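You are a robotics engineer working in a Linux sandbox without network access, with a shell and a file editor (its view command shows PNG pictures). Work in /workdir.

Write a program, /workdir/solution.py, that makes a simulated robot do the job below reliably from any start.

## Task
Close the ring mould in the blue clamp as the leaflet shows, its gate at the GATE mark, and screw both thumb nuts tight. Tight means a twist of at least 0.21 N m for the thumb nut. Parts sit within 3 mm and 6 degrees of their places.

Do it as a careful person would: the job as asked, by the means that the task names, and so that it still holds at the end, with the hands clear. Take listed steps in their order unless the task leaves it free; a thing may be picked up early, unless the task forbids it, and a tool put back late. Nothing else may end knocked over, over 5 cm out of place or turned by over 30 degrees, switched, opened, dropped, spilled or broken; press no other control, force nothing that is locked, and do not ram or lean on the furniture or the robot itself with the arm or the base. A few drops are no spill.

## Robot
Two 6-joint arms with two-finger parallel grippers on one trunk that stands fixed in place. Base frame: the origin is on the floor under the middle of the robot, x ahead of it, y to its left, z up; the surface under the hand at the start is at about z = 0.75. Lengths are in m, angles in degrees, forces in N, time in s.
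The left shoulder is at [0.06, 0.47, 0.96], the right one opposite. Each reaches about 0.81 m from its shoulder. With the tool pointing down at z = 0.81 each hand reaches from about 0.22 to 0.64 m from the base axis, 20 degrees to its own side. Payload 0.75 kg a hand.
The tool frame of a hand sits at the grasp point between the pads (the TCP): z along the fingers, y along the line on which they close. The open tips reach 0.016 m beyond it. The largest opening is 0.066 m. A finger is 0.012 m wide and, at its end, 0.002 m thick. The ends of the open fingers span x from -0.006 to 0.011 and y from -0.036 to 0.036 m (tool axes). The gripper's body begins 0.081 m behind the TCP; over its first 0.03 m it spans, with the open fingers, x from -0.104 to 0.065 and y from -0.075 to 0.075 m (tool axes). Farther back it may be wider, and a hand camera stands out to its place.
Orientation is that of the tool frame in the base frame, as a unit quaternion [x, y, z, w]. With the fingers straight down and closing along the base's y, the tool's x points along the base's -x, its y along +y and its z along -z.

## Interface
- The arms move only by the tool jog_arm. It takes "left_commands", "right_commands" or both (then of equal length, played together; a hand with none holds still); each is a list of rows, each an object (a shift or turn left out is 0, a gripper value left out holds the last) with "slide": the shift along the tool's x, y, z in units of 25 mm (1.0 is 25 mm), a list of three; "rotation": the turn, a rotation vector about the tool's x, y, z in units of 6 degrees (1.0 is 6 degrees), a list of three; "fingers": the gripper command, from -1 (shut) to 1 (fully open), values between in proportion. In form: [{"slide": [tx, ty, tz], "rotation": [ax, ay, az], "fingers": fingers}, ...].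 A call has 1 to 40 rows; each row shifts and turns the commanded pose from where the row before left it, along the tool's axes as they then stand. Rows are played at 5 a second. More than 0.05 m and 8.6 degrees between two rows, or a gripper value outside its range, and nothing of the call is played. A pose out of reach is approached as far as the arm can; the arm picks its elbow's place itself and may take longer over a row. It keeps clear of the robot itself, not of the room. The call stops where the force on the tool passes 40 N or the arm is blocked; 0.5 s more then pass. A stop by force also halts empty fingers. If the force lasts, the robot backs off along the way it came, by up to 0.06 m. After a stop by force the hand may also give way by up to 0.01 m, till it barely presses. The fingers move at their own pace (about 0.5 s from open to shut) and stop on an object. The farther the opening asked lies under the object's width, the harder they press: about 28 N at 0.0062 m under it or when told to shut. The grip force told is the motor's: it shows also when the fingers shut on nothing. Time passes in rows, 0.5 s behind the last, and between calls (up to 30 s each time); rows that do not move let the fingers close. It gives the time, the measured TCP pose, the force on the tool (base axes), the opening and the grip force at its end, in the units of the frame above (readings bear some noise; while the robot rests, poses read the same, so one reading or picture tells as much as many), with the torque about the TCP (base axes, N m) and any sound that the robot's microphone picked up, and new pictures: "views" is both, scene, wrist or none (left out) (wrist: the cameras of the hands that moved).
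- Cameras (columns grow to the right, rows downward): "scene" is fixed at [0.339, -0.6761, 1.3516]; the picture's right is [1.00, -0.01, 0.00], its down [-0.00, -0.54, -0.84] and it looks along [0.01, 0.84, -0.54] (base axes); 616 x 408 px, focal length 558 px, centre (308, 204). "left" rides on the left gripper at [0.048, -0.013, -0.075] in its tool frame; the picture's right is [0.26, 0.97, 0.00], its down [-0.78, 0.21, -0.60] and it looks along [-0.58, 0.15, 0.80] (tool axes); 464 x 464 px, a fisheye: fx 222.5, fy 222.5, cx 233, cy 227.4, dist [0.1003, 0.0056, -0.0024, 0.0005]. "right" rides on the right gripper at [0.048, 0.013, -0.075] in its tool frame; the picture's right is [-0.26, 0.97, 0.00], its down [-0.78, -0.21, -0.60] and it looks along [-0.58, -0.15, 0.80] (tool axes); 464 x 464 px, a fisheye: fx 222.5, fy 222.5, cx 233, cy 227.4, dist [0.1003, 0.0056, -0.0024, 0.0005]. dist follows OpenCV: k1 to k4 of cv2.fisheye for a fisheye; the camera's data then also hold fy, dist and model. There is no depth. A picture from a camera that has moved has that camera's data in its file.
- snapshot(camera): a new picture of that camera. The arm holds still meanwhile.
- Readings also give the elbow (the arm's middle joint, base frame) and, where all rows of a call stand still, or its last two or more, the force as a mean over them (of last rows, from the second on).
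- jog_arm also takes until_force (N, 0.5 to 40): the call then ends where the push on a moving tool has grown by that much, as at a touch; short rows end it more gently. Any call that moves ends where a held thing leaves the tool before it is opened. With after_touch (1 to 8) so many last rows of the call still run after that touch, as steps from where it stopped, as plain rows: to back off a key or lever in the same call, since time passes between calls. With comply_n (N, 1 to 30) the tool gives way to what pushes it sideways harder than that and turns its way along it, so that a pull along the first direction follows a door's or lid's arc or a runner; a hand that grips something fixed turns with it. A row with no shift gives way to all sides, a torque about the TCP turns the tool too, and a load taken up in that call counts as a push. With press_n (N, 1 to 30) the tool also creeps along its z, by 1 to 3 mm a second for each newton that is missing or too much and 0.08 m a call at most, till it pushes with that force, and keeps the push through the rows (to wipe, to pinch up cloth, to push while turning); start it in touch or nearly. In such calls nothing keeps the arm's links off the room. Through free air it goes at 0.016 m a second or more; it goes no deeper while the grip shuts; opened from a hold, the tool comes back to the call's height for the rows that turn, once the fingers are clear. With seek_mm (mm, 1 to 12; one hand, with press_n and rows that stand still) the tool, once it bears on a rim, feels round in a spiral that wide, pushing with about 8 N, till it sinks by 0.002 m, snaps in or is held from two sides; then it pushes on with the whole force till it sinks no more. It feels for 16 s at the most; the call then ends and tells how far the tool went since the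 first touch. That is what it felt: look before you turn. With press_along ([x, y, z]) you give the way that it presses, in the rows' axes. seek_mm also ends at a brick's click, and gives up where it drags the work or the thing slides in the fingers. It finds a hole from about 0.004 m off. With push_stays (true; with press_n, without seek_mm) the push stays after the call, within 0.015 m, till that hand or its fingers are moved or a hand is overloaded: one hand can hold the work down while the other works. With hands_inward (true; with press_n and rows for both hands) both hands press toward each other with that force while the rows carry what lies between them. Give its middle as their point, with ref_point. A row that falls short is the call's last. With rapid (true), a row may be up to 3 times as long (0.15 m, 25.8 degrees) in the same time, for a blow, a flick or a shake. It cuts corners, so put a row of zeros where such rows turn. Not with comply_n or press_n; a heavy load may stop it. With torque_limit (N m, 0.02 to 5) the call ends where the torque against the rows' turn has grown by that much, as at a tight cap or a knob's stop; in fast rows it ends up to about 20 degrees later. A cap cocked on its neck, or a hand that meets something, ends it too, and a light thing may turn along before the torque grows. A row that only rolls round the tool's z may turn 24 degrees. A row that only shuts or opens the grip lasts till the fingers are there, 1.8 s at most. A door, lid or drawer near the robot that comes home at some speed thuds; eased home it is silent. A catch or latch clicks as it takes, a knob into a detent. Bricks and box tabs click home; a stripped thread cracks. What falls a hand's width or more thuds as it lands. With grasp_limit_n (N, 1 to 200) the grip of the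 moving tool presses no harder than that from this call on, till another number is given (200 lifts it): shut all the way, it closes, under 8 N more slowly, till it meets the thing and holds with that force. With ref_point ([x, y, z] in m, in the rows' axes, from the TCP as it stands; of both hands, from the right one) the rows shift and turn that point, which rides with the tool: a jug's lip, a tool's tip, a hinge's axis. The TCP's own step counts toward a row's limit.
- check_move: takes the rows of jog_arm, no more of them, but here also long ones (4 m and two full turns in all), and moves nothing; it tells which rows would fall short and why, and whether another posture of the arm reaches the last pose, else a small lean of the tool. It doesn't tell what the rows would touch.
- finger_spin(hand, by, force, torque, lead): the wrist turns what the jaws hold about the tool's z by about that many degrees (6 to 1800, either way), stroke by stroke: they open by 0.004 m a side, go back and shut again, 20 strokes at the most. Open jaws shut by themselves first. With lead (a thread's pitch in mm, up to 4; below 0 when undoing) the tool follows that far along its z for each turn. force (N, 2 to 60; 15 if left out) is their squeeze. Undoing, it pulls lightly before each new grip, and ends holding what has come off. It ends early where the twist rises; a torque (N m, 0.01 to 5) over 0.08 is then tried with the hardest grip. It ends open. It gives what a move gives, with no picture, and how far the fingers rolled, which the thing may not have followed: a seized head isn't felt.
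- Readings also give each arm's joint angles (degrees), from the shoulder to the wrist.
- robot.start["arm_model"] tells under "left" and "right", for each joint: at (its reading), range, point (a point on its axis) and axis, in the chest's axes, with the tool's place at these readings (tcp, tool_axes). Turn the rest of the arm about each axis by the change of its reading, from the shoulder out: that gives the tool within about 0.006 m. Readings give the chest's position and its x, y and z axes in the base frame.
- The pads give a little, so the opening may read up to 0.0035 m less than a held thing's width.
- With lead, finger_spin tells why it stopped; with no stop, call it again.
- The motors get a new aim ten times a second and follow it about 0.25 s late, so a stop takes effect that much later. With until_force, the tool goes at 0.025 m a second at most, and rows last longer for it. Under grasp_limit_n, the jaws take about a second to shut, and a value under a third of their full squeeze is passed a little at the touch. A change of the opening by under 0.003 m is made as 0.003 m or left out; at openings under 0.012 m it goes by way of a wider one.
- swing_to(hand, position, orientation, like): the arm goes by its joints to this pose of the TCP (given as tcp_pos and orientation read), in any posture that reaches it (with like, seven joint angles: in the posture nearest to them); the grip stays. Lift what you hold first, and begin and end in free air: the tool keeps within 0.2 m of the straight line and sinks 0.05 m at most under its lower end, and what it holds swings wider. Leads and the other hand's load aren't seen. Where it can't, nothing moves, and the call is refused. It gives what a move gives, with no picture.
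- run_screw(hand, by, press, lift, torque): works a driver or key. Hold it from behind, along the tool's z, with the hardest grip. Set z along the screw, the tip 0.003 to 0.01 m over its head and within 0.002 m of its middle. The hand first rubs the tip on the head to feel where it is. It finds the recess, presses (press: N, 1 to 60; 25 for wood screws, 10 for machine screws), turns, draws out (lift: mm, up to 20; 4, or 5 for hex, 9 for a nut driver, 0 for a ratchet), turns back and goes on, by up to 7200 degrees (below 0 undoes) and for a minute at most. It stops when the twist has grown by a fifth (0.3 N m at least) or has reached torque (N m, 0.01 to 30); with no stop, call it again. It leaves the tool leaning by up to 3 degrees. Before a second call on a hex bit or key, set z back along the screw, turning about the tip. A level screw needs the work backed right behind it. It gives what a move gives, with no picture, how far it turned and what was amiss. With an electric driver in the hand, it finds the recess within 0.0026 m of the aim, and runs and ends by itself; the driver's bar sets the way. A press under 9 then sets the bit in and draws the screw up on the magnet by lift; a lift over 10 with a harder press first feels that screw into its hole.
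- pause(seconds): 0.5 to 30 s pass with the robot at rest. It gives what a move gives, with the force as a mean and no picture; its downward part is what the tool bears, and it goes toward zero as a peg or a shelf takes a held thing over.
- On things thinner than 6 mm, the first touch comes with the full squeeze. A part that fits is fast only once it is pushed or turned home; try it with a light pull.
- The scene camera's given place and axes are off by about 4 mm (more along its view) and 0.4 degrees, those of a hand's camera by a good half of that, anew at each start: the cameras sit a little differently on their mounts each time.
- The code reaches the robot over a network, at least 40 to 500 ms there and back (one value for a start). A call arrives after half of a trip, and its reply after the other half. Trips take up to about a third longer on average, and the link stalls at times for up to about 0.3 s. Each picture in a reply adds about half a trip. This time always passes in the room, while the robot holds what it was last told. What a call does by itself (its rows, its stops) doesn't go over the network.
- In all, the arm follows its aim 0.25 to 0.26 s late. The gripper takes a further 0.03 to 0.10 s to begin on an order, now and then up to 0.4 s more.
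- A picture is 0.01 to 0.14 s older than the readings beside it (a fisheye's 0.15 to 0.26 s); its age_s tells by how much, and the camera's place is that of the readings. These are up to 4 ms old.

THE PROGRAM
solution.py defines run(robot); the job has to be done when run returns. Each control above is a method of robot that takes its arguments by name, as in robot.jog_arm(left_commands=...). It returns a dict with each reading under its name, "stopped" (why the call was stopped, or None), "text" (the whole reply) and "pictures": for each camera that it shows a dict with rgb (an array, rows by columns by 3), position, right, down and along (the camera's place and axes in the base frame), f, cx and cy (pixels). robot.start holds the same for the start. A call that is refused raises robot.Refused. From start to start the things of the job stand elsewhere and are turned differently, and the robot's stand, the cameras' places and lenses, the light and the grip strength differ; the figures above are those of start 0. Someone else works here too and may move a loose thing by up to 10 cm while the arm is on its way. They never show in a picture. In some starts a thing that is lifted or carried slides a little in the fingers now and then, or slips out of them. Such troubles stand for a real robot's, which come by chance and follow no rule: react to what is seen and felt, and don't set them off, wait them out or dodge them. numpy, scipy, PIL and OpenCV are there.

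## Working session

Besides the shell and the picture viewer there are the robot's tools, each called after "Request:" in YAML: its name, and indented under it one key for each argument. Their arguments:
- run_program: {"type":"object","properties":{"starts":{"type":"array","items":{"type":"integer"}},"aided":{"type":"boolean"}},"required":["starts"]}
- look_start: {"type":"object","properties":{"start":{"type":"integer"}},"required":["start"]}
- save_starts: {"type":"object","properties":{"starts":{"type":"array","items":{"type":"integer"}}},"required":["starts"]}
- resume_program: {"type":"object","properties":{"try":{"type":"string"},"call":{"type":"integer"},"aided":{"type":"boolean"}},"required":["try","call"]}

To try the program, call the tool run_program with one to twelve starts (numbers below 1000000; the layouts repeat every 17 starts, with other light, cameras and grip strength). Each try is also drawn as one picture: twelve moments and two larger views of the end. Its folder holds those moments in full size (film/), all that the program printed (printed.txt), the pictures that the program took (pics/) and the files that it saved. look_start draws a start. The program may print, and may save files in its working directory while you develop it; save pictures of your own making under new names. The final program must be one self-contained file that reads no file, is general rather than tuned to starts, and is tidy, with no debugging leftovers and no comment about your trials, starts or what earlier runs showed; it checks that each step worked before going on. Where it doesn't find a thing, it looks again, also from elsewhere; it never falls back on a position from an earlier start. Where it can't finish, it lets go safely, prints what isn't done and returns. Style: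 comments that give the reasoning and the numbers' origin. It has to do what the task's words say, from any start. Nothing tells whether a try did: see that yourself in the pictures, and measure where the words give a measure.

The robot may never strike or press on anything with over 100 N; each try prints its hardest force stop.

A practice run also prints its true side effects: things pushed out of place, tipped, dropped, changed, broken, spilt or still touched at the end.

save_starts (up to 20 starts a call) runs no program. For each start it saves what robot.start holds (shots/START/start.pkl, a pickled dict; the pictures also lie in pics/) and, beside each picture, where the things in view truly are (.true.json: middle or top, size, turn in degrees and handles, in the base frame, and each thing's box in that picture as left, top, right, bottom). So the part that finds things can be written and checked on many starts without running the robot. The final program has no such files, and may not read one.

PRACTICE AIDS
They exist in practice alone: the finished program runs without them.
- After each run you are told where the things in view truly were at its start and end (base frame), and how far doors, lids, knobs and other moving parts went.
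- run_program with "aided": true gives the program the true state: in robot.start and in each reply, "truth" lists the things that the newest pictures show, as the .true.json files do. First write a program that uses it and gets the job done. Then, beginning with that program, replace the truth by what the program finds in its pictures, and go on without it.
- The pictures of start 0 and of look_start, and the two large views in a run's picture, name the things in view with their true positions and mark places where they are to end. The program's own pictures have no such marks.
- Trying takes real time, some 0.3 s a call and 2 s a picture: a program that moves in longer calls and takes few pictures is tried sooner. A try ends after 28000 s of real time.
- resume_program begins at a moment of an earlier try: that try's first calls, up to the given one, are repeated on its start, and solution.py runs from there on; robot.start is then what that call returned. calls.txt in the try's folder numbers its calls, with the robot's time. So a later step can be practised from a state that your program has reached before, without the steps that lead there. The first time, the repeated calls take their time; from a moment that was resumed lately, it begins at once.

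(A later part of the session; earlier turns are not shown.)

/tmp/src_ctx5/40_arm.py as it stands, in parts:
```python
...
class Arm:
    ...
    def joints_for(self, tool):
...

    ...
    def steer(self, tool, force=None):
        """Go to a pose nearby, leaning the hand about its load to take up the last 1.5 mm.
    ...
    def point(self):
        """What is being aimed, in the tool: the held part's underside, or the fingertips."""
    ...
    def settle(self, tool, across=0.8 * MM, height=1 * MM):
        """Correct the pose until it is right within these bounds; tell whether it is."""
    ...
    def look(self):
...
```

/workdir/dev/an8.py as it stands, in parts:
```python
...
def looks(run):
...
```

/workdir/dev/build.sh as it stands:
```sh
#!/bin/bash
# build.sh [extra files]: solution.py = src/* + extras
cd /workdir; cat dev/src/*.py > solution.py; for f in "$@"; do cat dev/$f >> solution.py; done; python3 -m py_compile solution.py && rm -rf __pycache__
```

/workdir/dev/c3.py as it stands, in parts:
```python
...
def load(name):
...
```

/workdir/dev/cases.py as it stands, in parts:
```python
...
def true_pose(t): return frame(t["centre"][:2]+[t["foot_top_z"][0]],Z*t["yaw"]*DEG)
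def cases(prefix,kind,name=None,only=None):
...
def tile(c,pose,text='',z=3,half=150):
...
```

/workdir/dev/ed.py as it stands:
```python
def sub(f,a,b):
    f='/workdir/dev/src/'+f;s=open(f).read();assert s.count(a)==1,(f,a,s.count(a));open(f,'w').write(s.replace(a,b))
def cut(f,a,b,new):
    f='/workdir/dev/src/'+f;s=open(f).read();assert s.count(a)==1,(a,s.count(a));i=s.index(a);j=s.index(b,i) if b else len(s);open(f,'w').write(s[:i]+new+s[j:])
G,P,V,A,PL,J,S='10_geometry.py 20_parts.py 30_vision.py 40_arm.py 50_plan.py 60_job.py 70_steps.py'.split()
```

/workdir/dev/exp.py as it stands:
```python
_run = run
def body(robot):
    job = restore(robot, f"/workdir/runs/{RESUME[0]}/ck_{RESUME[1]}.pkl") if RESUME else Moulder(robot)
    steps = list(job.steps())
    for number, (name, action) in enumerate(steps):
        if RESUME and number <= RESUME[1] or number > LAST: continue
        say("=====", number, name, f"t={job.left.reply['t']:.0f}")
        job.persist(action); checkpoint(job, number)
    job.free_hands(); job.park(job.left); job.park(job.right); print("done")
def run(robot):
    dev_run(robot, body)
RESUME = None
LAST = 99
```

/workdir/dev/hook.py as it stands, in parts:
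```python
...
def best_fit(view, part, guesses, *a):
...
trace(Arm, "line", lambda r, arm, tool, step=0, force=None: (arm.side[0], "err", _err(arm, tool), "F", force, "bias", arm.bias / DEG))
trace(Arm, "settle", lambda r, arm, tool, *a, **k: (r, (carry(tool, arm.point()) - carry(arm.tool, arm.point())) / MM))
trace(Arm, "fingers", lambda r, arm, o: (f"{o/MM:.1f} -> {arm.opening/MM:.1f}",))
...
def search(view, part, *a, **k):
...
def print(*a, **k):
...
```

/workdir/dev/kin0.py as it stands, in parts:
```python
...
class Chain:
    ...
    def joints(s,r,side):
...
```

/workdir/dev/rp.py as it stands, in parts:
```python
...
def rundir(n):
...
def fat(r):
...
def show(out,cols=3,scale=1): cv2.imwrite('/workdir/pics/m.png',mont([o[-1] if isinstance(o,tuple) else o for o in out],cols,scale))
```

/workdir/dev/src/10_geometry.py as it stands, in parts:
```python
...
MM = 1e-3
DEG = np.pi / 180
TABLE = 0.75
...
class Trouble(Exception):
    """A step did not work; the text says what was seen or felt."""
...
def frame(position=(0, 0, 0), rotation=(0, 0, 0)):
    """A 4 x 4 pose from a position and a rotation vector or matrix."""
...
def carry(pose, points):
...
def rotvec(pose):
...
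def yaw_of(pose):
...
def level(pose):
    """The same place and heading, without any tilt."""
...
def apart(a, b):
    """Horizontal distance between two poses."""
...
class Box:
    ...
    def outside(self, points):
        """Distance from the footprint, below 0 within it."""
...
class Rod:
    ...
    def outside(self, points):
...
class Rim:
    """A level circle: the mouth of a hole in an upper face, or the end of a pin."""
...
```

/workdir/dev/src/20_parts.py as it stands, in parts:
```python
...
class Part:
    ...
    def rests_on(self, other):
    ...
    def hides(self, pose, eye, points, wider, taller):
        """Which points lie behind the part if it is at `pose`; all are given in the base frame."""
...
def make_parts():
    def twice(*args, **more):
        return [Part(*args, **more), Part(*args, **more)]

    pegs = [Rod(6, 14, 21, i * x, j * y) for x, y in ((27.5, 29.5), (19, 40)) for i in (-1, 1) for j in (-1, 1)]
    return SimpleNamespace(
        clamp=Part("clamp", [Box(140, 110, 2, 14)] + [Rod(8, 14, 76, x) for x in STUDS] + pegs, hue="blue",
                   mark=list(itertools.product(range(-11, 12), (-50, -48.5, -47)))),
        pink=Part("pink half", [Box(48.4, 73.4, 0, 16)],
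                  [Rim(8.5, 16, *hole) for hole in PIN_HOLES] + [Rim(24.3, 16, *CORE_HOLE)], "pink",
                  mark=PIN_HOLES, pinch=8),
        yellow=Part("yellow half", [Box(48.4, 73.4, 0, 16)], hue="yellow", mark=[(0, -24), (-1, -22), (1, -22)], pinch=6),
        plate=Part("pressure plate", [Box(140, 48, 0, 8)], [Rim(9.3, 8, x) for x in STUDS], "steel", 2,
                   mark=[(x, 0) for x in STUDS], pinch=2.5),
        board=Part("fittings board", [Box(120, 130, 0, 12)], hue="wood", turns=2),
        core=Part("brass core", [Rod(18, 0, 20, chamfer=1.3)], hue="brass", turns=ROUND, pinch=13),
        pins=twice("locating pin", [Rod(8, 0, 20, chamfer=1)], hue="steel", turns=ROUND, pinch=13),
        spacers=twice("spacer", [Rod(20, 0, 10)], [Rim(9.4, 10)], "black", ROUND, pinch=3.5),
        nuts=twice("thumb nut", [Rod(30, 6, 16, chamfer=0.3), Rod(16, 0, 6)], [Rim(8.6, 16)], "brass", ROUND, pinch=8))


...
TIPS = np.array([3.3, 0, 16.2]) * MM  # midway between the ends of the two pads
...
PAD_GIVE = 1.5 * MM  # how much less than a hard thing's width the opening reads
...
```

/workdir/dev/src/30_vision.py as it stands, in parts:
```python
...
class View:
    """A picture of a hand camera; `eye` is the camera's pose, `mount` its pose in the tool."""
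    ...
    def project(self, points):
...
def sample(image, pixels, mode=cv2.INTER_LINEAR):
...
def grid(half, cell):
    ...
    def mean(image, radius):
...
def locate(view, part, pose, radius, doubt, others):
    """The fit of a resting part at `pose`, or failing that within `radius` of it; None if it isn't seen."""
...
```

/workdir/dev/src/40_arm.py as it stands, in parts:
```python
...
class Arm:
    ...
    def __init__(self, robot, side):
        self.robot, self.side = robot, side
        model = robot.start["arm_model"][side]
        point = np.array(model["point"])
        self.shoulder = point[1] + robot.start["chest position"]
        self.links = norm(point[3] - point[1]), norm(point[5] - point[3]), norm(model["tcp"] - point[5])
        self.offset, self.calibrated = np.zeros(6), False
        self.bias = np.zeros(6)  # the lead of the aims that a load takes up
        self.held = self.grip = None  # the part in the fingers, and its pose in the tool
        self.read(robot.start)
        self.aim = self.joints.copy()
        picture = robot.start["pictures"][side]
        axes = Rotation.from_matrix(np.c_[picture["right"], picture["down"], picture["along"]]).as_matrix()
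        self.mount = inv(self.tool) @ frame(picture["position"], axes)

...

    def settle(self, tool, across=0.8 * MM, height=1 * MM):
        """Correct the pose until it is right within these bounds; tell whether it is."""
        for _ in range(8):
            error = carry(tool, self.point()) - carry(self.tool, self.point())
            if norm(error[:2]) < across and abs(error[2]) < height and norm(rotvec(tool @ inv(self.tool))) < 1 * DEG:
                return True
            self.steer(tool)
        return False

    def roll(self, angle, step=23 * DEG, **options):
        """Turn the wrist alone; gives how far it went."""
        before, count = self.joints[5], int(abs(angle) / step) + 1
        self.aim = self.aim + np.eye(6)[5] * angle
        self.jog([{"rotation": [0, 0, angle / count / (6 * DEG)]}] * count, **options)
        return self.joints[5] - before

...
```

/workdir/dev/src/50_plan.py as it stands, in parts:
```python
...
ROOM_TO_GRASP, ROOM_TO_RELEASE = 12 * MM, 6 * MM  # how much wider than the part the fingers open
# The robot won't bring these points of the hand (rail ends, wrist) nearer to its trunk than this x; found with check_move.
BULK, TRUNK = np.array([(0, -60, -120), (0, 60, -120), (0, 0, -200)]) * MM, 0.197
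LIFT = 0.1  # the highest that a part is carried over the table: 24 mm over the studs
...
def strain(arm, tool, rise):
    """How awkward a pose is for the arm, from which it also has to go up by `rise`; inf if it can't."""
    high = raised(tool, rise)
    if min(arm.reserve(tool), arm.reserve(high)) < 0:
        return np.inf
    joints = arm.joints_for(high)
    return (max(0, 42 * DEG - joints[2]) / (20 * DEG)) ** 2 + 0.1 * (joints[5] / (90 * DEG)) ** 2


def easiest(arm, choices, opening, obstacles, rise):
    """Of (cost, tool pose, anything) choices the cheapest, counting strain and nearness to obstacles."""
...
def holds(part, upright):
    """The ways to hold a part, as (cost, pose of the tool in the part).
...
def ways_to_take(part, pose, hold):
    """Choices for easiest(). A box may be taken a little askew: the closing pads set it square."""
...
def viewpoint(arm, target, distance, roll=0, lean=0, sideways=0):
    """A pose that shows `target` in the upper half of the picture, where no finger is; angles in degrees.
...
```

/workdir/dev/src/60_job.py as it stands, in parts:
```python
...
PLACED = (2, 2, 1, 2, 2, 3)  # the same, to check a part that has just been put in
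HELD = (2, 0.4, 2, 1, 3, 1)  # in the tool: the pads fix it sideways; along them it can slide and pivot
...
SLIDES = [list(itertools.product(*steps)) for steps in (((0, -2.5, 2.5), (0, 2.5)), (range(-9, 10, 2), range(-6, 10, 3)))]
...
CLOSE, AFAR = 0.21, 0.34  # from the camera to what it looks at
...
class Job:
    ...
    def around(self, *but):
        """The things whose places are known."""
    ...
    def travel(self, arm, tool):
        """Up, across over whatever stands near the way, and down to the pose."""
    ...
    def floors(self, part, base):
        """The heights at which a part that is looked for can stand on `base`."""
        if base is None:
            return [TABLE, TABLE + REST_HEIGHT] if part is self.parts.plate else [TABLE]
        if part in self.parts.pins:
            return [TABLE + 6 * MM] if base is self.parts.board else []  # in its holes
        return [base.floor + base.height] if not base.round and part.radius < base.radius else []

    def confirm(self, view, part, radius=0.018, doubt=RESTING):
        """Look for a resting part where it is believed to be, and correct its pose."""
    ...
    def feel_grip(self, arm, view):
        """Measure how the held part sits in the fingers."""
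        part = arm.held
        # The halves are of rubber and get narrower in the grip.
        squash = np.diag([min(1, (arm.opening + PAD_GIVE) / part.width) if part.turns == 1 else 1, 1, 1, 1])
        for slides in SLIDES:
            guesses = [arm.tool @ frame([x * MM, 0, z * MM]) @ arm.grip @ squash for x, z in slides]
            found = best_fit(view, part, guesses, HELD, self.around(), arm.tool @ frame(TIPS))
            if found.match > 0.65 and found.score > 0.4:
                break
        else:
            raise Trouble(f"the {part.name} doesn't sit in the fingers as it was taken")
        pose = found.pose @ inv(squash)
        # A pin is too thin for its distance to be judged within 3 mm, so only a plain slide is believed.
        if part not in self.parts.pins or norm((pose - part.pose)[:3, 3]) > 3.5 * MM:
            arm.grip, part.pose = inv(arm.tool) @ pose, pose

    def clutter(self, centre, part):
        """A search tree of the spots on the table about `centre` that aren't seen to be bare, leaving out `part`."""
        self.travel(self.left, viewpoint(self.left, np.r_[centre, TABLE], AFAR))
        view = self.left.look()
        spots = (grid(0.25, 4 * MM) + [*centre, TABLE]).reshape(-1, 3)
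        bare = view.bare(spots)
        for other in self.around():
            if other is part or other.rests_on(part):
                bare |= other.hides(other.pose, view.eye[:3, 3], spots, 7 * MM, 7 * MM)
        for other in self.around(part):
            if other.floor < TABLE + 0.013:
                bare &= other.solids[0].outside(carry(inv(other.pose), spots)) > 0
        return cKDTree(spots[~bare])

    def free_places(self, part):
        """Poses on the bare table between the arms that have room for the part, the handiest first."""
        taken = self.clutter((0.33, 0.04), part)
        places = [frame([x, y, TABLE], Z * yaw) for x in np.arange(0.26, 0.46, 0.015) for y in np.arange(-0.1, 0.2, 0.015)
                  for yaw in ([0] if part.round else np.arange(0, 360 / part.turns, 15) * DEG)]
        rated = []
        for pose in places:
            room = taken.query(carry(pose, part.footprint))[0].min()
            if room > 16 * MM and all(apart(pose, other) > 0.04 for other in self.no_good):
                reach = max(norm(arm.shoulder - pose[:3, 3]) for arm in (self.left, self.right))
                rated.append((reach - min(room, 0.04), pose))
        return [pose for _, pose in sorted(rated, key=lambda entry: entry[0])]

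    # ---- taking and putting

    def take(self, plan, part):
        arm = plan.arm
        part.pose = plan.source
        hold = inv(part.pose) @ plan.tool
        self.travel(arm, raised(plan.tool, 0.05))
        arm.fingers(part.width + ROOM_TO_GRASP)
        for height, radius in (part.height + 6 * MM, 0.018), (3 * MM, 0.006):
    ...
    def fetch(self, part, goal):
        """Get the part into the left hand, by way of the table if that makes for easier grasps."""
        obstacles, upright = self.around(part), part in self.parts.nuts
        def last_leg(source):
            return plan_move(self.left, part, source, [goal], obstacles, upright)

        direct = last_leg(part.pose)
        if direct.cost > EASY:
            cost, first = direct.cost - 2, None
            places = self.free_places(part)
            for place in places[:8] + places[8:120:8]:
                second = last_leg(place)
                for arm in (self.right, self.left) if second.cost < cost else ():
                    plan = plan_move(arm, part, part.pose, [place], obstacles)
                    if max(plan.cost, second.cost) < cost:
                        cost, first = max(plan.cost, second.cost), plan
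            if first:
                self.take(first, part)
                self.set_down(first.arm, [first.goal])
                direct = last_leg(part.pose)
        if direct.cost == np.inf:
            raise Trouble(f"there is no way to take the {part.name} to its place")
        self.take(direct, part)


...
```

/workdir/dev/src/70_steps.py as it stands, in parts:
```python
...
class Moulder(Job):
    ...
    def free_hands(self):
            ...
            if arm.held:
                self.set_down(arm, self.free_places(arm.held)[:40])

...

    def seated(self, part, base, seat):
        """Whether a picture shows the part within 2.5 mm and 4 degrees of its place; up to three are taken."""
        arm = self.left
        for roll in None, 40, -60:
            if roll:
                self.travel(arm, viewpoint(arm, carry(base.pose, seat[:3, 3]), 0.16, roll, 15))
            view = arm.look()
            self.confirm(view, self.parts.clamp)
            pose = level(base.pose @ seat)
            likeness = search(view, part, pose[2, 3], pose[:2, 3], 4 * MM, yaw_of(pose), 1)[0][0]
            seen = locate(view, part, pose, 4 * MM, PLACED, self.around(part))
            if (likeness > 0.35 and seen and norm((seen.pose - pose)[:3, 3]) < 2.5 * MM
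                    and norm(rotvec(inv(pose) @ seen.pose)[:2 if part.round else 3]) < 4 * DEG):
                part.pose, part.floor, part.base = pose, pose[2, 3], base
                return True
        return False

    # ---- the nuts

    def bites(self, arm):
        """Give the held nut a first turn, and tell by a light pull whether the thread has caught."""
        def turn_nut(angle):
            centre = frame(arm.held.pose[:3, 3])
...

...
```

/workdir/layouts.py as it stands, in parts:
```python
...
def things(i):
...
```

```bash
cd /workdir/dev; cat > d1.py <<'E'
from cases import *
run,ck,n=sys.argv[1],int(sys.argv[2]),int(sys.argv[3])
d=rundir(run);start,log,_=pickle.load(open(d+'/rec.pkl','rb'));base,L=pickle.load(open(d+'/looks.pkl','rb'));L={l[0]:l for l in L}
st=pickle.load(open(f'{d}/ck_{ck}.pkl','rb'));job=Moulder(SimpleNamespace(start=start));E=job.everything
for p,(pose,floor,b) in zip(E,st['parts']):p.pose,p.floor,p.base=pose,floor,None if b is None else E[b]
for a,dd in zip((job.left,job.right),st['arms']): a.__dict__.update(dd);a.held=None
n,side,tool,mount,op,*_=L[n];view=View(fat(log[n-1-base][2])['pictures'][side],tool,mount,op)
job.travel=lambda *a:None;job.left.look=lambda:view
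if __name__=='__main__':
    part=job.parts.plate;pl=job.free_places(part);print(len(pl),[(p[:2,3].round(3).tolist(),round(yaw_of(p)/DEG)) for p in pl[:8]])
    print('plate',part.pose[:3,3],yaw_of(part.pose)/DEG,'clamp',job.parts.clamp.pose[:3,3],yaw_of(job.parts.clamp.pose)/DEG)
    for arm in job.left,job.right:
        print(arm.side,[round(easiest(arm,ways_to_take(part,part.pose,h),part.width+ROOM_TO_GRASP,job.around(part),.05)[0]+c,1) for c,h in holds(part,False)])
    taken=job.clutter((.33,.04),part)
    pl=grid(.35,1*MM)[::-1,::-1].transpose(1,0,2)+[.45,.0,TABLE]
    im=sample(view.picture['rgb'][:,:,::-1].copy(),view.project(pl));im2=im.copy();im2[taken.query(pl.reshape(-1,3))[0].reshape(pl.shape[:2])<3*MM]//=2
    cv2.imwrite('/workdir/pics/m.png',np.hstack([im,im2]))
E
python3 d1.py 037_start27 7 305
```

```text
0 []
plate [ 0.63 -0.08  0.76] 102.5435958762823 clamp [0.46 0.1  0.75] -108.0672639172828
left [inf, inf, inf, inf, inf, inf, inf, inf, inf, inf, inf, inf, inf, inf, inf, inf, inf, inf, inf, inf, inf, inf, inf, inf, inf, inf, inf, inf, inf, inf, inf, inf, inf, inf, inf]
right [inf, inf, inf, inf, inf, inf, np.float64(16.8), inf, inf, inf, inf, inf, inf, np.float64(15.6), inf, inf, inf, inf, inf, inf, inf, inf, inf, inf, inf, inf, inf, inf, inf, inf, inf, inf, inf, inf, inf]
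```

View /workdir/pics/m.png

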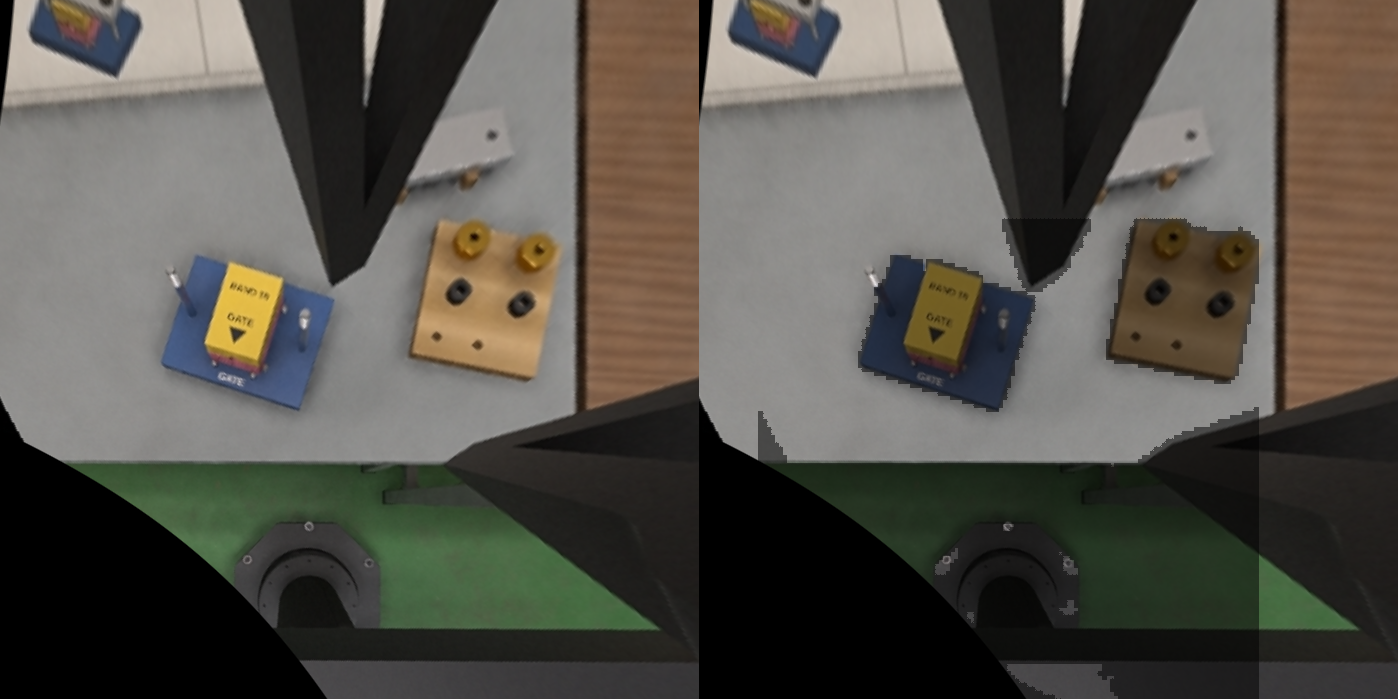

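```bash
cd /workdir; cat layouts.py | head -20; python3 - <<'E'
import sys;sys.path.insert(0,'.')
from layouts import things
for i in range(17):
    T=things(i);o=f'{i:2d}'
    for n in 'mould clamp','pink mould half','yellow mould half','pressure plate','fittings board','leaflet':
        t=[t for t in T if n in t['name']]
        o+=f" | {n[:4]} ({t[0]['centre'][0]:.2f},{t[0]['centre'][1]:5.2f}) {t[0]['yaw']:4.0f}" if t else ' | -'
    print(o)
print(set(t['name'] for i in range(17) for t in things(i)))
E
```

```text
import json, numpy as np
def things(i):
    T={}
    for c in ['scene','left','right']:
        for t in json.load(open(f'/workdir/shots/{i}/pics/000_{c}.true.json'))['things']:
            T[(t['name'],tuple(t['centre']))]=t
    return list(T.values())
if __name__=='__main__':
    L=np.array([0.06,0.47]);R=np.array([0.06,-0.47])
    for i in range(17):
        out=[]
        for t in things(i):
            c=np.array(t['centre'][:2]); a=np.radians(t['yaw']); u=np.array([np.cos(a),np.sin(a)])
            f=lambda c:f"{np.linalg.norm(c-L):.2f}/{np.linalg.norm(c-R):.2f}"
            n=t['name']
            if n=='mould clamp': out.append((0,f"clamp {f(c)} studs {f(c+.053*u)} {f(c-.053*u)}"))
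            elif n.startswith('pink'): out.append((1,'pink '+f(c)))
            elif n.startswith('yellow'): out.append((2,'yel '+f(c)))
            elif n.startswith('locat'): out.append((3,'pin '+f(c)))
            elif n.startswith('brass'): out.append((4,'core '+f(c)))
 0 | moul (0.44, 0.12) -166 | pink (0.29, 0.14)  114 | yell (0.46, 0.24)   83 | pres (0.49,-0.09)  -87 | fitt (0.37,-0.09) -104 | leaf (0.75, 0.17)  -75
 1 | moul (0.42, 0.05)   29 | pink (0.38, 0.20) -106 | yell (0.29, 0.10) -177 | pres (0.53,-0.13)  -96 | fitt (0.35,-0.14) -100 | -
 2 | moul (0.48, 0.20) -145 | pink (0.48, 0.35)  161 | yell (0.33, 0.07) -100 | pres (0.54,-0.01)  -78 | fitt (0.41,-0.05)  -96 | leaf (0.71, 0.08)  -86
 3 | moul (0.48, 0.16)  -83 | pink (0.39, 0.33)   48 | yell (0.34, 0.19)  -97 | pres (0.50,-0.06) -121 | fitt (0.35,-0.07)  -80 | leaf (0.73, 0.10)  -83
 4 | moul (0.46, 0.06) -119 | pink (0.42, 0.22)  178 | yell (0.31, 0.10)  -83 | pres (0.50,-0.14)  -67 | fitt (0.29,-0.12) -102 | leaf (0.70, 0.14)  -91
 5 | moul (0.45, 0.11)  -33 | pink (0.29, 0.29)   82 | yell (0.42, 0.29)  145 | pres (0.45,-0.14)  -88 | fitt (0.31,-0.16)  -85 | leaf (0.70, 0.11)  -83
 6 | moul (0.44, 0.22)  132 | pink (0.34, 0.39)  176 | yell (0.52, 0.37)   55 | pres (0.52,-0.06)  -96 | fitt (0.36,-0.01) -108 | -
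 7 | moul (0.44, 0.13)  -16 | pink (0.48, 0.36)  -40 | yell (0.58, 0.10)  101 | pres (0.56,-0.05)  -61 | fitt (0.41,-0.06)  -90 | -
 8 | moul (0.41, 0.04)  -90 | pink (0.31, 0.22)  -72 | yell (0.47, 0.21)   23 | pres (0.53,-0.15) -112 | fitt (0.37,-0.14)  -58 | leaf (0.75, 0.11)  -85
 9 | moul (0.52, 0.05) -171 | pink (0.32, 0.03)  166 | yell (0.36, 0.19)  -82 | pres (0.58,-0.17)  -81 | fitt (0.43,-0.15)  -64 | -
10 | moul (0.46, 0.10) -108 | pink (0.46, 0.26) -128 | yell (0.62, 0.12)  -98 | pres (0.63,-0.08)  -78 | fitt (0.49,-0.13) -102 | -
11 | moul (0.54, 0.16)  125 | pink (0.34, 0.16)  -28 | yell (0.40, 0.36)   39 | pres (0.57,-0.05)  -57 | fitt (0.38,-0.03)  -89 | leaf (0.79, 0.23) -101
12 | moul (0.51, 0.06)   42 | pink (0.52, 0.22) -122 | yell (0.40, 0.25)   87 | pres (0.54,-0.14)  -95 | fitt (0.41,-0.15)  -93 | -
13 | moul (0.52, 0.21) -164 | pink (0.36, 0.20)  115 | yell (0.56, 0.35)  107 | pres (0.55, 0.05)  -91 | fitt (0.40,-0.00) -115 | -
14 | moul (0.49, 0.15)  156 | pink (0.31, 0.17)  142 | yell (0.52, 0.30)  156 | pres (0.53,-0.02)  -86 | fitt (0.36,-0.03)  -79 | leaf (0.75, 0.17) -102
15 | moul (0.39, 0.14)   92 | pink (0.28, 0.19)  166 | yell (0.50, 0.28) -108 | pres (0.53, 0.02) -110 | fitt (0.36,-0.06)  -58 | leaf (0.71, 0.24)  -85
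16 | moul (0.46, 0.10)  -58 | pink (0.28, 0.06)   84 | yell (0.41, 0.26) -149 | pres (0.52,-0.07) -109 | fitt (0.38,-0.09)  -80 | leaf (0.73, 0.11)  -90
{'locating pin', 'brass core', 'counterweight', 'stop rod', 'pink mould half', 'mould leaflet', 'ring case', 'spacer', 'thumb nut', 'pressure plate', 'plate rest', 'yellow mould half', 'mould clamp', 'fittings board'}
```

```bash
cd /workdir/dev; cat > /tmp/e.py <<'E'
import sys;sys.path.insert(0,'/workdir/dev')
from ed import *
sub(P,'[Rod(20, 0, 10)], [Rim(9.4, 10)]','[Rod(19.8, 1, 10)], [Rim(9.4, 10)]')
cut(J,'''        part = arm.held
        # The halves are of rubber''','    def clutter(','''        part = arm.held
        if part.mirrors:
            return  # a held pin's edges are too faint; where it stood when it was grasped tells more
        # The halves are of rubber and get narrower in the grip.
        squash = np.diag([min(1, (arm.opening + PAD_GIVE) / part.width) if part.turns == 1 else 1, 1, 1, 1])
        for slides in SLIDES:
            guesses = [arm.tool @ frame([x * MM, 0, z * MM]) @ arm.grip @ squash for x, z in slides]
            found = best_fit(view, part, guesses, HELD, self.around(), arm.tool @ frame(TIPS))
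            if found.match > 0.65 and found.score > 0.4:
                part.pose = found.pose @ inv(squash)
                arm.grip = inv(arm.tool) @ part.pose
                return
        raise Trouble(f"the {part.name} doesn't sit in the fingers as it was taken")

''')
cut(J,'    def clutter(','    # ---- taking and putting','''    def clutter(self, centre, part):
        """A search tree of the spots on the table about `centre` that aren't seen to be bare, leaving out `part`."""
        spots = (grid(0.3, 4 * MM) + [*centre, TABLE]).reshape(-1, 3)
        bare = np.zeros(len(spots), bool)
        for roll in 0, 50:  # each picture shows what the fingers hide in the other
            self.travel(self.left, viewpoint(self.left, np.r_[centre, TABLE], AFAR, roll))
            view = self.left.look()
            bare |= view.bare(spots)
            for other in self.around():
                if other is part or other.rests_on(part):
                    bare |= other.hides(other.pose, view.eye[:3, 3], spots, 7 * MM, 7 * MM)
        for other in self.around(part):
            if other.floor < TABLE + 0.013:
                bare &= other.solids[0].outside(carry(inv(other.pose), spots)) > 0
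        return cKDTree(spots[~bare])

    def free_places(self, part):
        """Poses on the bare table between the arms that have room for the part: the handiest, then a spread of the rest."""
        taken = self.clutter((0.36, 0.04), part)
        places = [frame([x, y, TABLE], Z * yaw) for x in np.arange(0.26, 0.56, 0.015) for y in np.arange(-0.13, 0.24, 0.015)
                  for yaw in ([0] if part.round else np.arange(0, 360 / part.turns, 15) * DEG)]
        rated = []
        for pose in places:
            room = taken.query(carry(pose, part.footprint))[0].min()
            if room > 9 * MM and all(apart(pose, other) > 0.04 for other in self.no_good):
                reach = max(norm(arm.shoulder - pose[:3, 3]) for arm in (self.left, self.right))
                rated.append((reach - min(room, 0.04) + 0.05 * (room < 16 * MM), pose))
        rated.sort(key=lambda entry: entry[0])
        return [rated[rank][1] for rank in np.unique(np.geomspace(1, len(rated), 60).astype(int) - 1)] if rated else []

''')
sub(J,'''            places = self.free_places(part)
            for place in places[:8] + places[8:120:8]:
''','''            for place in self.free_places(part):
''')
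sub(S,'self.free_places(arm.held)[:40]','self.free_places(arm.held)')
sub(J,'''            return [TABLE + 6 * MM] if base is self.parts.board else []  # in its holes
''','''            if base is self.parts.board:
                return [TABLE + 6 * MM]  # in its holes
''')
sub(J,'''        if part in self.parts.pins:
            if base is self.parts.board:
                return [TABLE + 6 * MM]  # in its holes
''','''        if part in self.parts.pins and base is self.parts.board:
            return [TABLE + 6 * MM]  # in its holes
''')
sub(PL,'''# The robot won't bring these points of the hand (rail ends, wrist) nearer''','''# The robot won't bring these points of the hand (rail ends, motor, wrist) nearer''')
sub(PL,'(0, 60, -120), (0, 0, -200)]','(0, 60, -120), (-90, 0, -120), (0, 0, -200)]')
sub(PL,'''    joints = arm.joints_for(high)
    return (max(0, 42 * DEG - joints[2]) / (20 * DEG)) ** 2 + 0.1 * (joints[5] / (90 * DEG)) ** 2
''','''    joints = arm.joints_for(high)
    balks = sum(abs(arm.joints_for(tool) - balked).max() < 8 * DEG for balked in arm.balked)
    return (max(0, 42 * DEG - joints[2]) / (20 * DEG)) ** 2 + 0.1 * (joints[5] / (90 * DEG)) ** 2 + 4 * balks
''')
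sub(A,'''        self.held = self.grip = None''','''        self.balked = []  # postures that it didn't get to
        self.held = self.grip = None''')
cut(A,'    def settle(','    def roll(','''    def settle(self, tool, across, height=1 * MM):
        """Correct the pose until it is right within these bounds, or as nearly as eight tries get it."""
        for _ in range(8):
            error = carry(tool, self.point()) - carry(self.tool, self.point())
            if norm(error[:2]) < across and abs(error[2]) < height and norm(rotvec(tool @ inv(self.tool))) < 1 * DEG:
                return
            self.steer(tool)
        if norm(carry(tool, self.point()) - carry(self.tool, self.point())) > 5 * MM:
            self.balked.append(self.joints_for(tool))
            raise Trouble(f"the {self.side} arm doesn't get to where it is needed")

''')
cut(S,'    def seated(','    # ---- the nuts','''    def seated(self, part, base, seat):
        """Whether the part is seen within 2.5 mm and 4 degrees of its place.

        Of a pin only the end is seen, so it takes two pictures to tell its height.
        """
        arm, needed = self.left, 2 if part.mirrors else 1
        for roll in (None, 60, -60, 120)[:needed + 2]:
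            if roll:
                self.travel(arm, viewpoint(arm, carry(base.pose, seat[:3, 3]), 0.16, roll, 15))
            view = arm.look()
            self.confirm(view, self.parts.clamp)
            pose = level(base.pose @ seat)
            likeness = search(view, part, pose[2, 3], pose[:2, 3], 4 * MM, yaw_of(pose), 1)[0][0]
            seen = locate(view, part, pose, 4 * MM, PLACED, self.around(part))
            needed -= bool(likeness > 0.35 and seen and norm((seen.pose - pose)[:3, 3]) < 2.5 * MM
                           and norm(rotvec(inv(pose) @ seen.pose)[:2 if part.round else 3]) < 4 * DEG)
            if not needed:
                part.pose, part.floor, part.base = pose, pose[2, 3], base
                return True
        return False

''')
E
python3 /tmp/e.py; sed -i 's/trace(Arm, "settle", lambda r, arm, tool, \*a, \*\*k: (r, /trace(Arm, "settle", lambda r, arm, tool, *a, **k: (norm(carry(tool, arm.point()) - carry(arm.tool, arm.point())) < 2.5 * MM or a[0] > 1.2 * MM, /' hook.py; grep -n '"settle"' hook.py
grep -E "^\[(37[5-9]|38[0-9]|39[0-9]|40[0-9])\]" ../runs/037_start29/dev.log | grep -v line | cut -c1-150 | head -30; python3 tr.py 037_start29 374 382 spacer | cut -c1-200
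```

```text
46:trace(Arm, "settle", lambda r, arm, tool, *a, **k: (norm(carry(tool, arm.point()) - carry(arm.tool, arm.point())) < 2.5 * MM or a[0] > 1.2 * MM, (carry(tool, arm.point()) - carry(arm.tool, arm.point())) / MM))
[377] take spacer right cost 1.4 lean 0 [40.4  47.41 81.07 -1.13 52.86 12.52]
[380] fingers 32.0 -> 32.2
[381]   fit spacer share 1.00 match 0.00 score 0.00 [ 0.04  0.02  0.   -0.    0.   -0.  ]
[381]   fit search spacer 0.04
[381]   fit spacer share 1.00 match 0.00 score 0.00 [ 0.14 -0.04  0.    0.    0.   -0.  ]
[381] PRINT Trouble: the spacer isn't where it was seen
[384] fingers 42.2 -> 42.3
[388]   fit clamp share 0.97 match 1.00 score 0.88 [ 0.04  0.46  0.38 -0.03  0.2  -0.03]
[389]   fit clamp share 0.97 match 0.99 score 0.87 [-0.03  0.01  0.34 -0.03  0.25  0.01]
[389]   fit search spacer 0.03
[389]   fit spacer share 1.00 match 0.09 score 0.02 [-1.57 -0.01  0.12  0.   -0.18  0.  ]
[389]   fit search spacer 0.03
[389]   fit spacer share 1.00 match 0.32 score 0.16 [-0.73  1.15 -0.   -0.16 -0.09 -0.02]
[391]   fit clamp share 0.92 match 1.00 score 0.65 [ 0.59  0.27 -0.4   0.11  0.14 -0.2 ]
[391]   fit search spacer 0.05
[391]   fit spacer share 1.00 match 0.00 score 0.04 [-0.26  0.07 -0.02 -0.02 -0.05  0.  ]
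[391]   fit search spacer 0.05
[391]   fit spacer share 1.00 match 0.26 score 0.15 [ 1.14  0.76  0.02 -0.22  0.4   0.01]
[393]   fit clamp share 0.83 match 0.98 score 0.81 [ 0.15  0.67  0.17  0.18 -0.24  0.31]
[393]   fit search spacer 0.03
[393]   fit spacer share 1.00 match 0.00 score 0.07 [ 0.41 -1.87  0.18  0.4   0.09 -0.  ]
[393]   fit search spacer 0.03
[393]   fit spacer share 1.00 match 0.00 score 0.08 [ 0.49 -0.1   0.02  0.08  0.11  0.  ]
[393] seated spacer False
[396]   fit fittings board share 0.96 match 1.00 score 0.97 [-0.15  0.49  0.1  -0.14  0.09 -0.13]
[398]   fit spacer share 1.00 match 1.00 score 0.69 [ 0.75  0.77 -0.    0.   -0.01  0.  ]
[398] spot spacer True like 0.90 share 1.00 match 1.00 score 0.69 [ 424.9  -150.1   762.      0.     -0.01    0.  ]
[401] take spacer right cost 1.4 lean 0 [41.24 51.32 73.43 -1.13 56.6  88.36]
[404] fingers 32.0 -> 32.2
[405]   fit spacer share 1.00 match 1.00 score 0.66 [ 0.05  0.33 -0.51  0.01 -0.09 -0.  ]
374 727 l 1 [430  92 831] 54.3 [ 1 -1 -2] [ 409 -116  767]y-93t0 [ 421 -150  767]y-89t0 
375 729 l 4 [430  92 860] 54.3 [ 0  0 -3] [ 409 -116  767]y-93t0 [ 421 -150  767]y-89t0 
376 733 l 17 [ 338   31 1011] 54.3 [ 0  0 -3] [ 409 -116  767]y-93t0 [ 421 -150  767]y-89t0 
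377 734 l 1 [ 338   31 1012] 54.3 [ 0  0 -2] [ 409 -116  767]y-93t0 [ 421 -150  767]y-89t0 
378 751 l 18 [297 356 951] 54.3 [ 3 -2  0] [ 409 -116  767]y-93t0 [ 421 -150  767]y-89t0 
379 754 r 11 [ 409 -180  826] 54.3 [-3 -2  2] [ 409 -116  767]y-93t0 [ 421 -150  767]y-89t0 
380 755 r 2 [ 410 -179  826] 32.2 [-3 -3  1] [ 409 -116  767]y-93t0 [ 421 -150  767]y-89t0 
381 756 r 1 [ 410 -179  826] 32.2 [-2 -2  1] [ 409 -116  767]y-93t0 [ 421 -150  767]y-89t0 
382 757 l 1 [296 356 951] 54.3 [0 0 0] [ 409 -116  767]y-93t0 [ 421 -150  767]y-89t0 
```

```bash
cd /workdir/dev; cat > d2.py <<'E'
from d1 import *
import time
def take(plan,part): print(plan.arm.side,f'{plan.cost:.1f}',np.degrees(np.arccos(-plan.tool[2,2])).round(),plan.goal[:2,3],yaw_of(plan.goal)/DEG);part.pose=plan.goal
job.take=take;job.set_down=lambda *a:None
for part,z in (job.parts.plate,46),(job.parts.nuts[0],64),(job.parts.nuts[1],64):
    t=time.time();job.fetch(part,job.parts.clamp.pose@frame([.055*(z>50),0,z*MM]));print(time.time()-t)
E
python3 d2.py 037_start27 7 305; cd ..; sed -i 's/^RESUME = .*/RESUME = ("037_start27", 7)/' dev/exp.py; dev/build.sh hook.py exp.py; grep checkpoint runs/037_start27/dev.log | tail -1
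```

```text
right 16.6 41.0 [ 0.43 -0.03] 0.0
left 3.3 20.0 [0.46 0.1 ] 71.9327360827172
27.438976764678955
right 0.3 0.0 [0.37 0.01] 29.999999999999996
left 0.4 0.0 [0.44 0.05] -123.06729856916309
1.8475995063781738
right 0.5 10.0 [0.37 0.01] 59.99999999999999
left 0.9 0.0 [0.44 0.05] -123.06729856916309
2.9084463119506836
    job.persist(action); checkpoint(job, number)
```

```bash
cd /workdir; grep checkpoint runs/037_start27/dev.log | grep -v job
```

```text
[68] checkpoint 0
[68] checkpoint 1
[104] checkpoint 2
[138] checkpoint 3
[199] checkpoint 4
[256] checkpoint 5
[302] checkpoint 6
[302] checkpoint 7
```

Request:
resume_program:
  try: "037_start27"
  call: 302
  aided: true

```text
start 27: the program ran to its end; ended at 769 s after 92 calls; force stops 0; side effects: mould plate is still touched; picture: runs/038_start27/film.png
truly, at the start (base frame, m): mould clamp middle [0.458, 0.099, 0.788], turned -108.0 degrees; pink mould half middle [0.456, 0.261, 0.758], turned -128.0 degrees; brass core middle [0.441, -0.161, 0.772], turned -102.0 degrees; yellow mould half middle [0.624, 0.118, 0.758], turned -98.0 degrees; pressure plate middle [0.627, -0.076, 0.766], turned -78.0 degrees; locating pin middle [0.454, -0.082, 0.766], turned -102.0 degrees; spacer middle [0.493, -0.1, 0.767], turned -102.0 degrees; locating pin middle [0.446, -0.121, 0.766], turned -102.0 degrees; spacer middle [0.481, -0.159, 0.767], turned -102.0 degrees; thumb nut middle [0.538, -0.109, 0.77], turned -102.0 degrees; thumb nut middle [0.526, -0.168, 0.77], turned -102.0 degrees; fittings board middle [0.49, -0.13, 0.756], turned -102.0 degrees; plate rest middle [0.627, -0.076, 0.756], turned -78.0 degrees
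truly, at the end (base frame, m): mould clamp middle [0.458, 0.099, 0.788], turned -108.0 degrees; pink mould half middle [0.458, 0.099, 0.772], turned -107.0 degrees; yellow mould half middle [0.459, 0.099, 0.788], turned -107.0 degrees; pressure plate middle [0.301, -0.347, 0.916], turned -172.0 degrees; spacer middle [0.493, -0.1, 0.767], turned -101.0 degrees; spacer middle [0.481, -0.159, 0.767], turned -101.0 degrees; thumb nut middle [0.537, -0.109, 0.77], turned -101.0 degrees; thumb nut middle [0.525, -0.168, 0.77], turned -101.0 degrees; fittings board middle [0.49, -0.13, 0.756], turned -101.0 degrees; plate rest middle [0.627, -0.076, 0.756], turned -77.0 degrees; counterweight middle [0.625, -0.531, 0.767], turned -90.0 degrees
ATTEMPTS} times")
<run_path>.Trouble: a step failed 5 times
```

```bash
cd /workdir; grep -v -E "\] line|fit search" runs/038_start27/dev.log | cut -c1-140 | head -60
```

```text
[302] ===== 8 putting in a pressure plate t=532
[307] take pressure plate right cost 16.6 lean 41 [ 25.95  78.32  29.24  38.41  49.73 -82.6 ]
[309] fingers 60.0 -> 60.3
[310]   fit pressure plate share 0.85 match 0.87 score 0.81 [ 0.24 -0.08  0.06 -0.13 -0.1  -0.2 ]
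[315] settle True [ 0.82 -0.16 -0.57]
[316]   fit pressure plate share 0.82 match 0.95 score 0.75 [ 0.14  0.05 -0.05 -0.41 -0.22  0.07]
[319] settle True [1.17 0.72 2.48]
[327] settle True [-0.61 -0.39 -1.32]
[329] fingers 0.0 -> 0.0
[329] PRINT Trouble: the fingers aren't closed on the pressure plate
[332] fingers 10.0 -> 9.9
[336]   fit clamp share 0.97 match 1.00 score 0.97 [-0.44  0.04  0.57 -0.1  -0.15  0.01]
[337]   fit clamp share 0.97 match 1.00 score 0.96 [-0.04 -0.1   0.55 -0.12 -0.13 -0.  ]
[337]   fit pressure plate share 1.00 match 0.12 score 0.09 [ 3.68 -3.99 -0.34 -0.06 -0.49 -0.  ]
[337]   fit pressure plate share 0.80 match 0.05 score 0.03 [ 1.04  5.19 -0.19 -0.15 -1.47  0.32]
[339]   fit clamp share 0.91 match 0.99 score 0.87 [ 0.67 -0.05  0.14  0.2  -0.17  0.11]
[339]   fit pressure plate share 0.93 match 0.12 score 0.08 [-3.6  -4.64 -0.1  -0.45  0.49  0.63]
[339]   fit pressure plate share 0.09 match 0.00 score 0.00 [ 0.   -0.14 -0.    0.02 -0.    0.31]
[341]   fit clamp share 0.88 match 0.99 score 0.94 [-0.79  0.32  0.33  0.03 -0.09 -0.13]
[341]   fit pressure plate share 0.86 match 0.18 score 0.11 [-2.57 -6.03 -0.7  -1.09 -0.4   4.52]
[341]   fit pressure plate share 1.00 match 0.23 score 0.14 [ 4.08  3.97 -0.05  0.91  4.53  7.78]
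[341] seated pressure plate False
[344]   fit pressure plate share 1.00 match 0.90 score 0.60 [ 0.21 -2.96 -0.84  0.26 -0.12  0.78]
[344]   fit pressure plate share 1.00 match 0.91 score 0.78 [ 0.61 -1.01  0.3  -0.63 -0.17  0.75]
[344] spot pressure plate True like 0.74 share 1.00 match 0.91 score 0.78 [659.66 -66.52 762.3   -0.37  -0.61  87.75]
[349] take pressure plate right cost 18.0 lean 41 [ 27.52  78.43  29.08  30.06  40.54 -64.3 ]
[351] fingers 60.0 -> 60.2
[352]   fit pressure plate share 0.89 match 0.90 score 0.82 [ 0.53  0.03 -0.12 -0.25 -0.17  0.04]
[353] settle True [-0.25  0.96  1.01]
[354]   fit pressure plate share 0.78 match 0.92 score 0.76 [ 0.15 -0.13  0.01 -0.2  -0.27  0.  ]
[360] settle True [ 0.78 -0.    1.57]
[366] settle True [-0.24  0.39  0.75]
[368] fingers 0.0 -> 47.9
[374]   fit pressure plate share 0.95 match 0.52 score 0.34 [1.76 0.02 2.25 2.73 3.36 1.14]
[374]   fit pressure plate share 0.95 match 0.66 score 0.46 [-1.64  0.23 -6.36 10.58  4.63  0.85]
[374] PRINT Trouble: the right arm can't go straight to where it is needed
[382] PRINT Trouble: there is no room to set the pressure plate down
[388] PRINT Trouble: there is no room to set the pressure plate down
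[394] PRINT Trouble: there is no room to set the pressure plate down
[394] Traceback (most recent call last):
  File "solution.py", line 1618, in dev_run
    body(rec)
    ~~~~^^^^^
  File "solution.py", line 1690, in body
    job.persist(action); checkpoint(job, number)
    ~~~~~~~~~~~^^^^^^^^
  File "solution.py", line 1374, in persist
    raise Trouble(f"a step failed {ATTEMPTS} times")
<run_path>.Trouble: a step failed 5 times

[394] cpu 69.663933293
```

```bash
cd /workdir/dev; python3 tr.py 038_start27 326 332 "pressure plate" | cut -c1-200;  python3 tr.py 038_start27 365 376 "pressure plate" | cut -c1-200; cat > d3.py <<'E'
from cases import *
T=[]
for c in cases('038','confirm','plate'):
    if c.n in (316,354): T.append(tile(c,c.part.pose,z=2,half=300))
for c in cases('038','feel_grip','plate'):
    T.append(tile(c,c.part.pose,z=2,half=300))
show(T[:3],3)
E
python3 d3.py
```

```text
326 598 r 2 [623 -90 776] 60.3 [ 4  2 -2] [626 -76 766]y-79t0 
327 599 r 2 [624 -90 780] 60.3 [10  4 -3] [626 -76 766]y-79t0 
328 600 r 1 [624 -89 780] 60.3 [-4 -1 -1] [626 -76 766]y-79t0 
329 601 r 2 [625 -88 786] 0.0 [3 2 0] [655 -67 766]y-92t0 
330 602 l 1 [ 359   49 1017] 54.5 [-5  6 -2] [655 -67 766]y-92t0 
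331 603 r 1 [625 -87 786] 0.0 [-1  0 -1] [655 -67 766]y-92t0 
332 604 r 2 [625 -88 786] 9.9 [ 4  1 -2] [655 -67 766]y-92t0 
365 707 r 2 [648 -91 777] 60.2 [-2  0  0] [655 -67 766]y-92t0 
366 708 r 2 [648 -90 778] 60.2 [-2 -1 -1] [655 -67 766]y-92t0 
367 709 r 1 [648 -90 778] 60.2 [-4 -3  2] [655 -67 766]y-92t0 
368 711 r 2 [649 -90 779] 47.9 [-1  0  0] [662 -66 766]y-108t1 
369 713 r 7 [645 -91 790] 47.7 [ 0  2 -4] [658 -68 772]y-109t11 
370 717 l 16 [300 349 957] 54.5 [ 3 -2  0] [659 -68 774]y-109t11 
371 720 r 10 [646 -91 866] 47.7 [ 1  0 -4] [659 -67 848]y-109t11 
372 723 r 16 [380 -74 872] 47.7 [ 4  3 -3] [389 -49 852]y-103t15 
373 726 r 10 [382 -64 796] 47.7 [-2 -2  0] [391 -41 775]y-102t16 
374 727 r 1 [382 -64 796] 47.7 [-1 -2  0] [391 -41 775]y-102t17 
375 730 l 1 [300 349 957] 54.5 [0 1 0] [391 -41 775]y-102t17 
376 731 r 1 [382 -64 795] 47.7 [ 1  1 -1] [390 -41 774]y-102t17 Traceback (most recent call last):
  File "/workdir/dev/d3.py", line 3, in <module>
    for c in cases('038','confirm','plate'):
             ~~~~~^^^^^^^^^^^^^^^^^^^^^^^^^
  File "/workdir/dev/cases.py", line 11, in cases
    job=Moulder(SimpleNamespace(start=start));E=job.everything
  File "/workdir/dev/src/60_job.py", line 25, in __init__
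    self.left, self.right = Arm(robot, "left"), Arm(robot, "right")
                                                ~~~^^^^^^^^^^^^^^^^
  File "/workdir/dev/src/40_arm.py", line 30, in __init__
    picture = robot.start["pictures"][side]
              ~~~~~~~~~~~~~~~~~~~~~~~^^^^^^
KeyError: 'right'
```

View /workdir/pics/m.png

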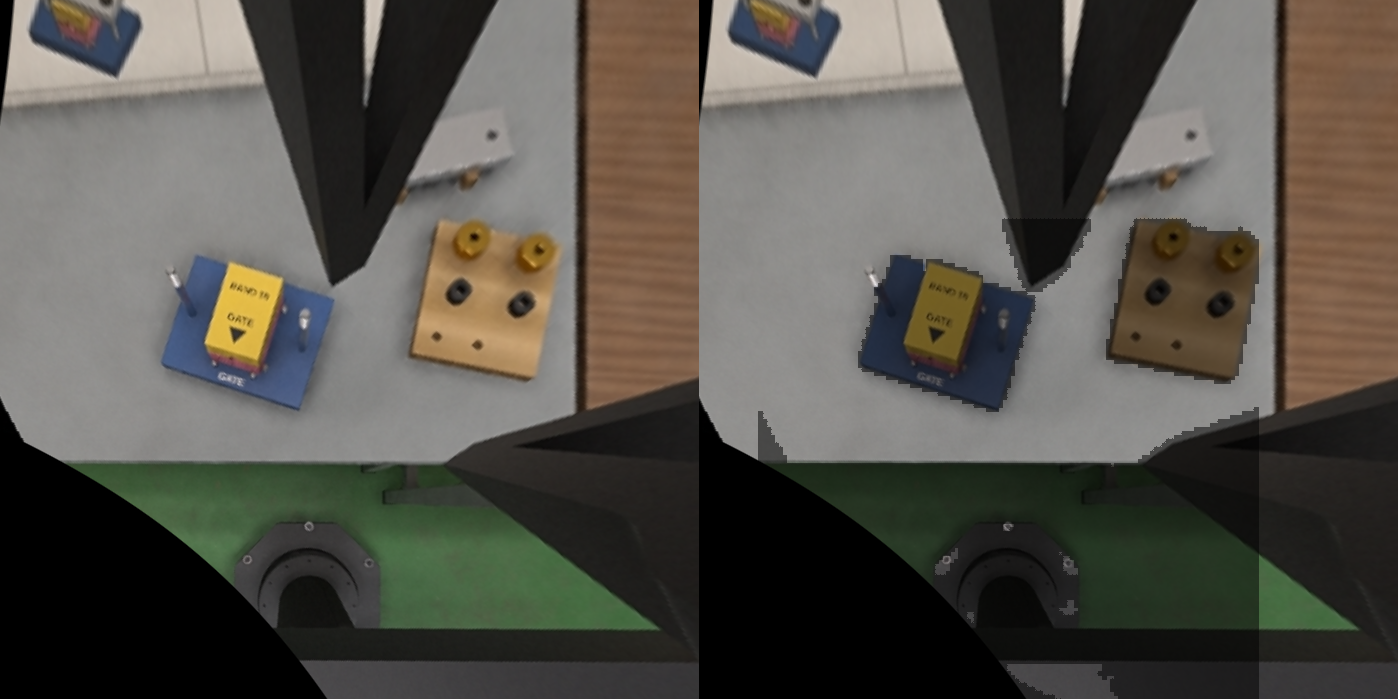

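```bash
cd /workdir; python3 - <<'E'
import sys,pickle,cv2,numpy as np;sys.path.insert(0,'.');sys.path.insert(0,'dev')
from layouts import things
print([t for t in things(0) if t['name']=='plate rest'])
from cases import *
d='/workdir/runs/037_start34';start,log,_=pickle.load(open(d+'/rec.pkl','rb'));base,L=pickle.load(open(d+'/looks.pkl','rb'));T=[]
for n,side,tool,mount,op,*_ in L:
    r=log[n-1][2];t=[t for t in r['truth'] if t['name']=='plate rest']
    if t and n>330:
        v=View(fat(r)['pictures'][side],tool,mount,op);pl=carry(true_pose(t[0]),grid(.08,.4*MM)+[0,0,.012])
        if sample(v.free,v.project(pl)).mean()>.95: T.append((norm((v.eye-true_pose(t[0]))[:3,3]),sample(v.picture['rgb'][:,:,::-1].copy(),v.project(pl))))
T.sort(key=lambda t:t[0]);show([t[1] for t in T[:3]],3)
E
```

```text
[{'name': 'plate rest', 'centre': [0.493, -0.088, 0.756], 'size': [0.082, 0.06, 0.012], 'yaw': -87.0, 'tilt': 0, 'foot_top_z': [0.75, 0.762], 'box': [281, 191, 289, 198]}]Traceback (most recent call last):
  File "<stdin>", line 11, in <module>
  File "/workdir/dev/rp.py", line 52, in show
    def show(out,cols=3,scale=1): cv2.imwrite('/workdir/pics/m.png',mont([o[-1] if isinstance(o,tuple) else o for o in out],cols,scale))
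                                                                    ~~~~^^^^^^^^^^^^^^^^^^^^^^^^^^^^^^^^^^^^^^^^^^^^^^^^^^^^^^^^^^^^^^^
  File "/workdir/dev/mont.py", line 4, in mont
    h=max(i.shape[0] for i in ims);w=max(i.shape[1] for i in ims)
ValueError: max() iterable argument is empty
```

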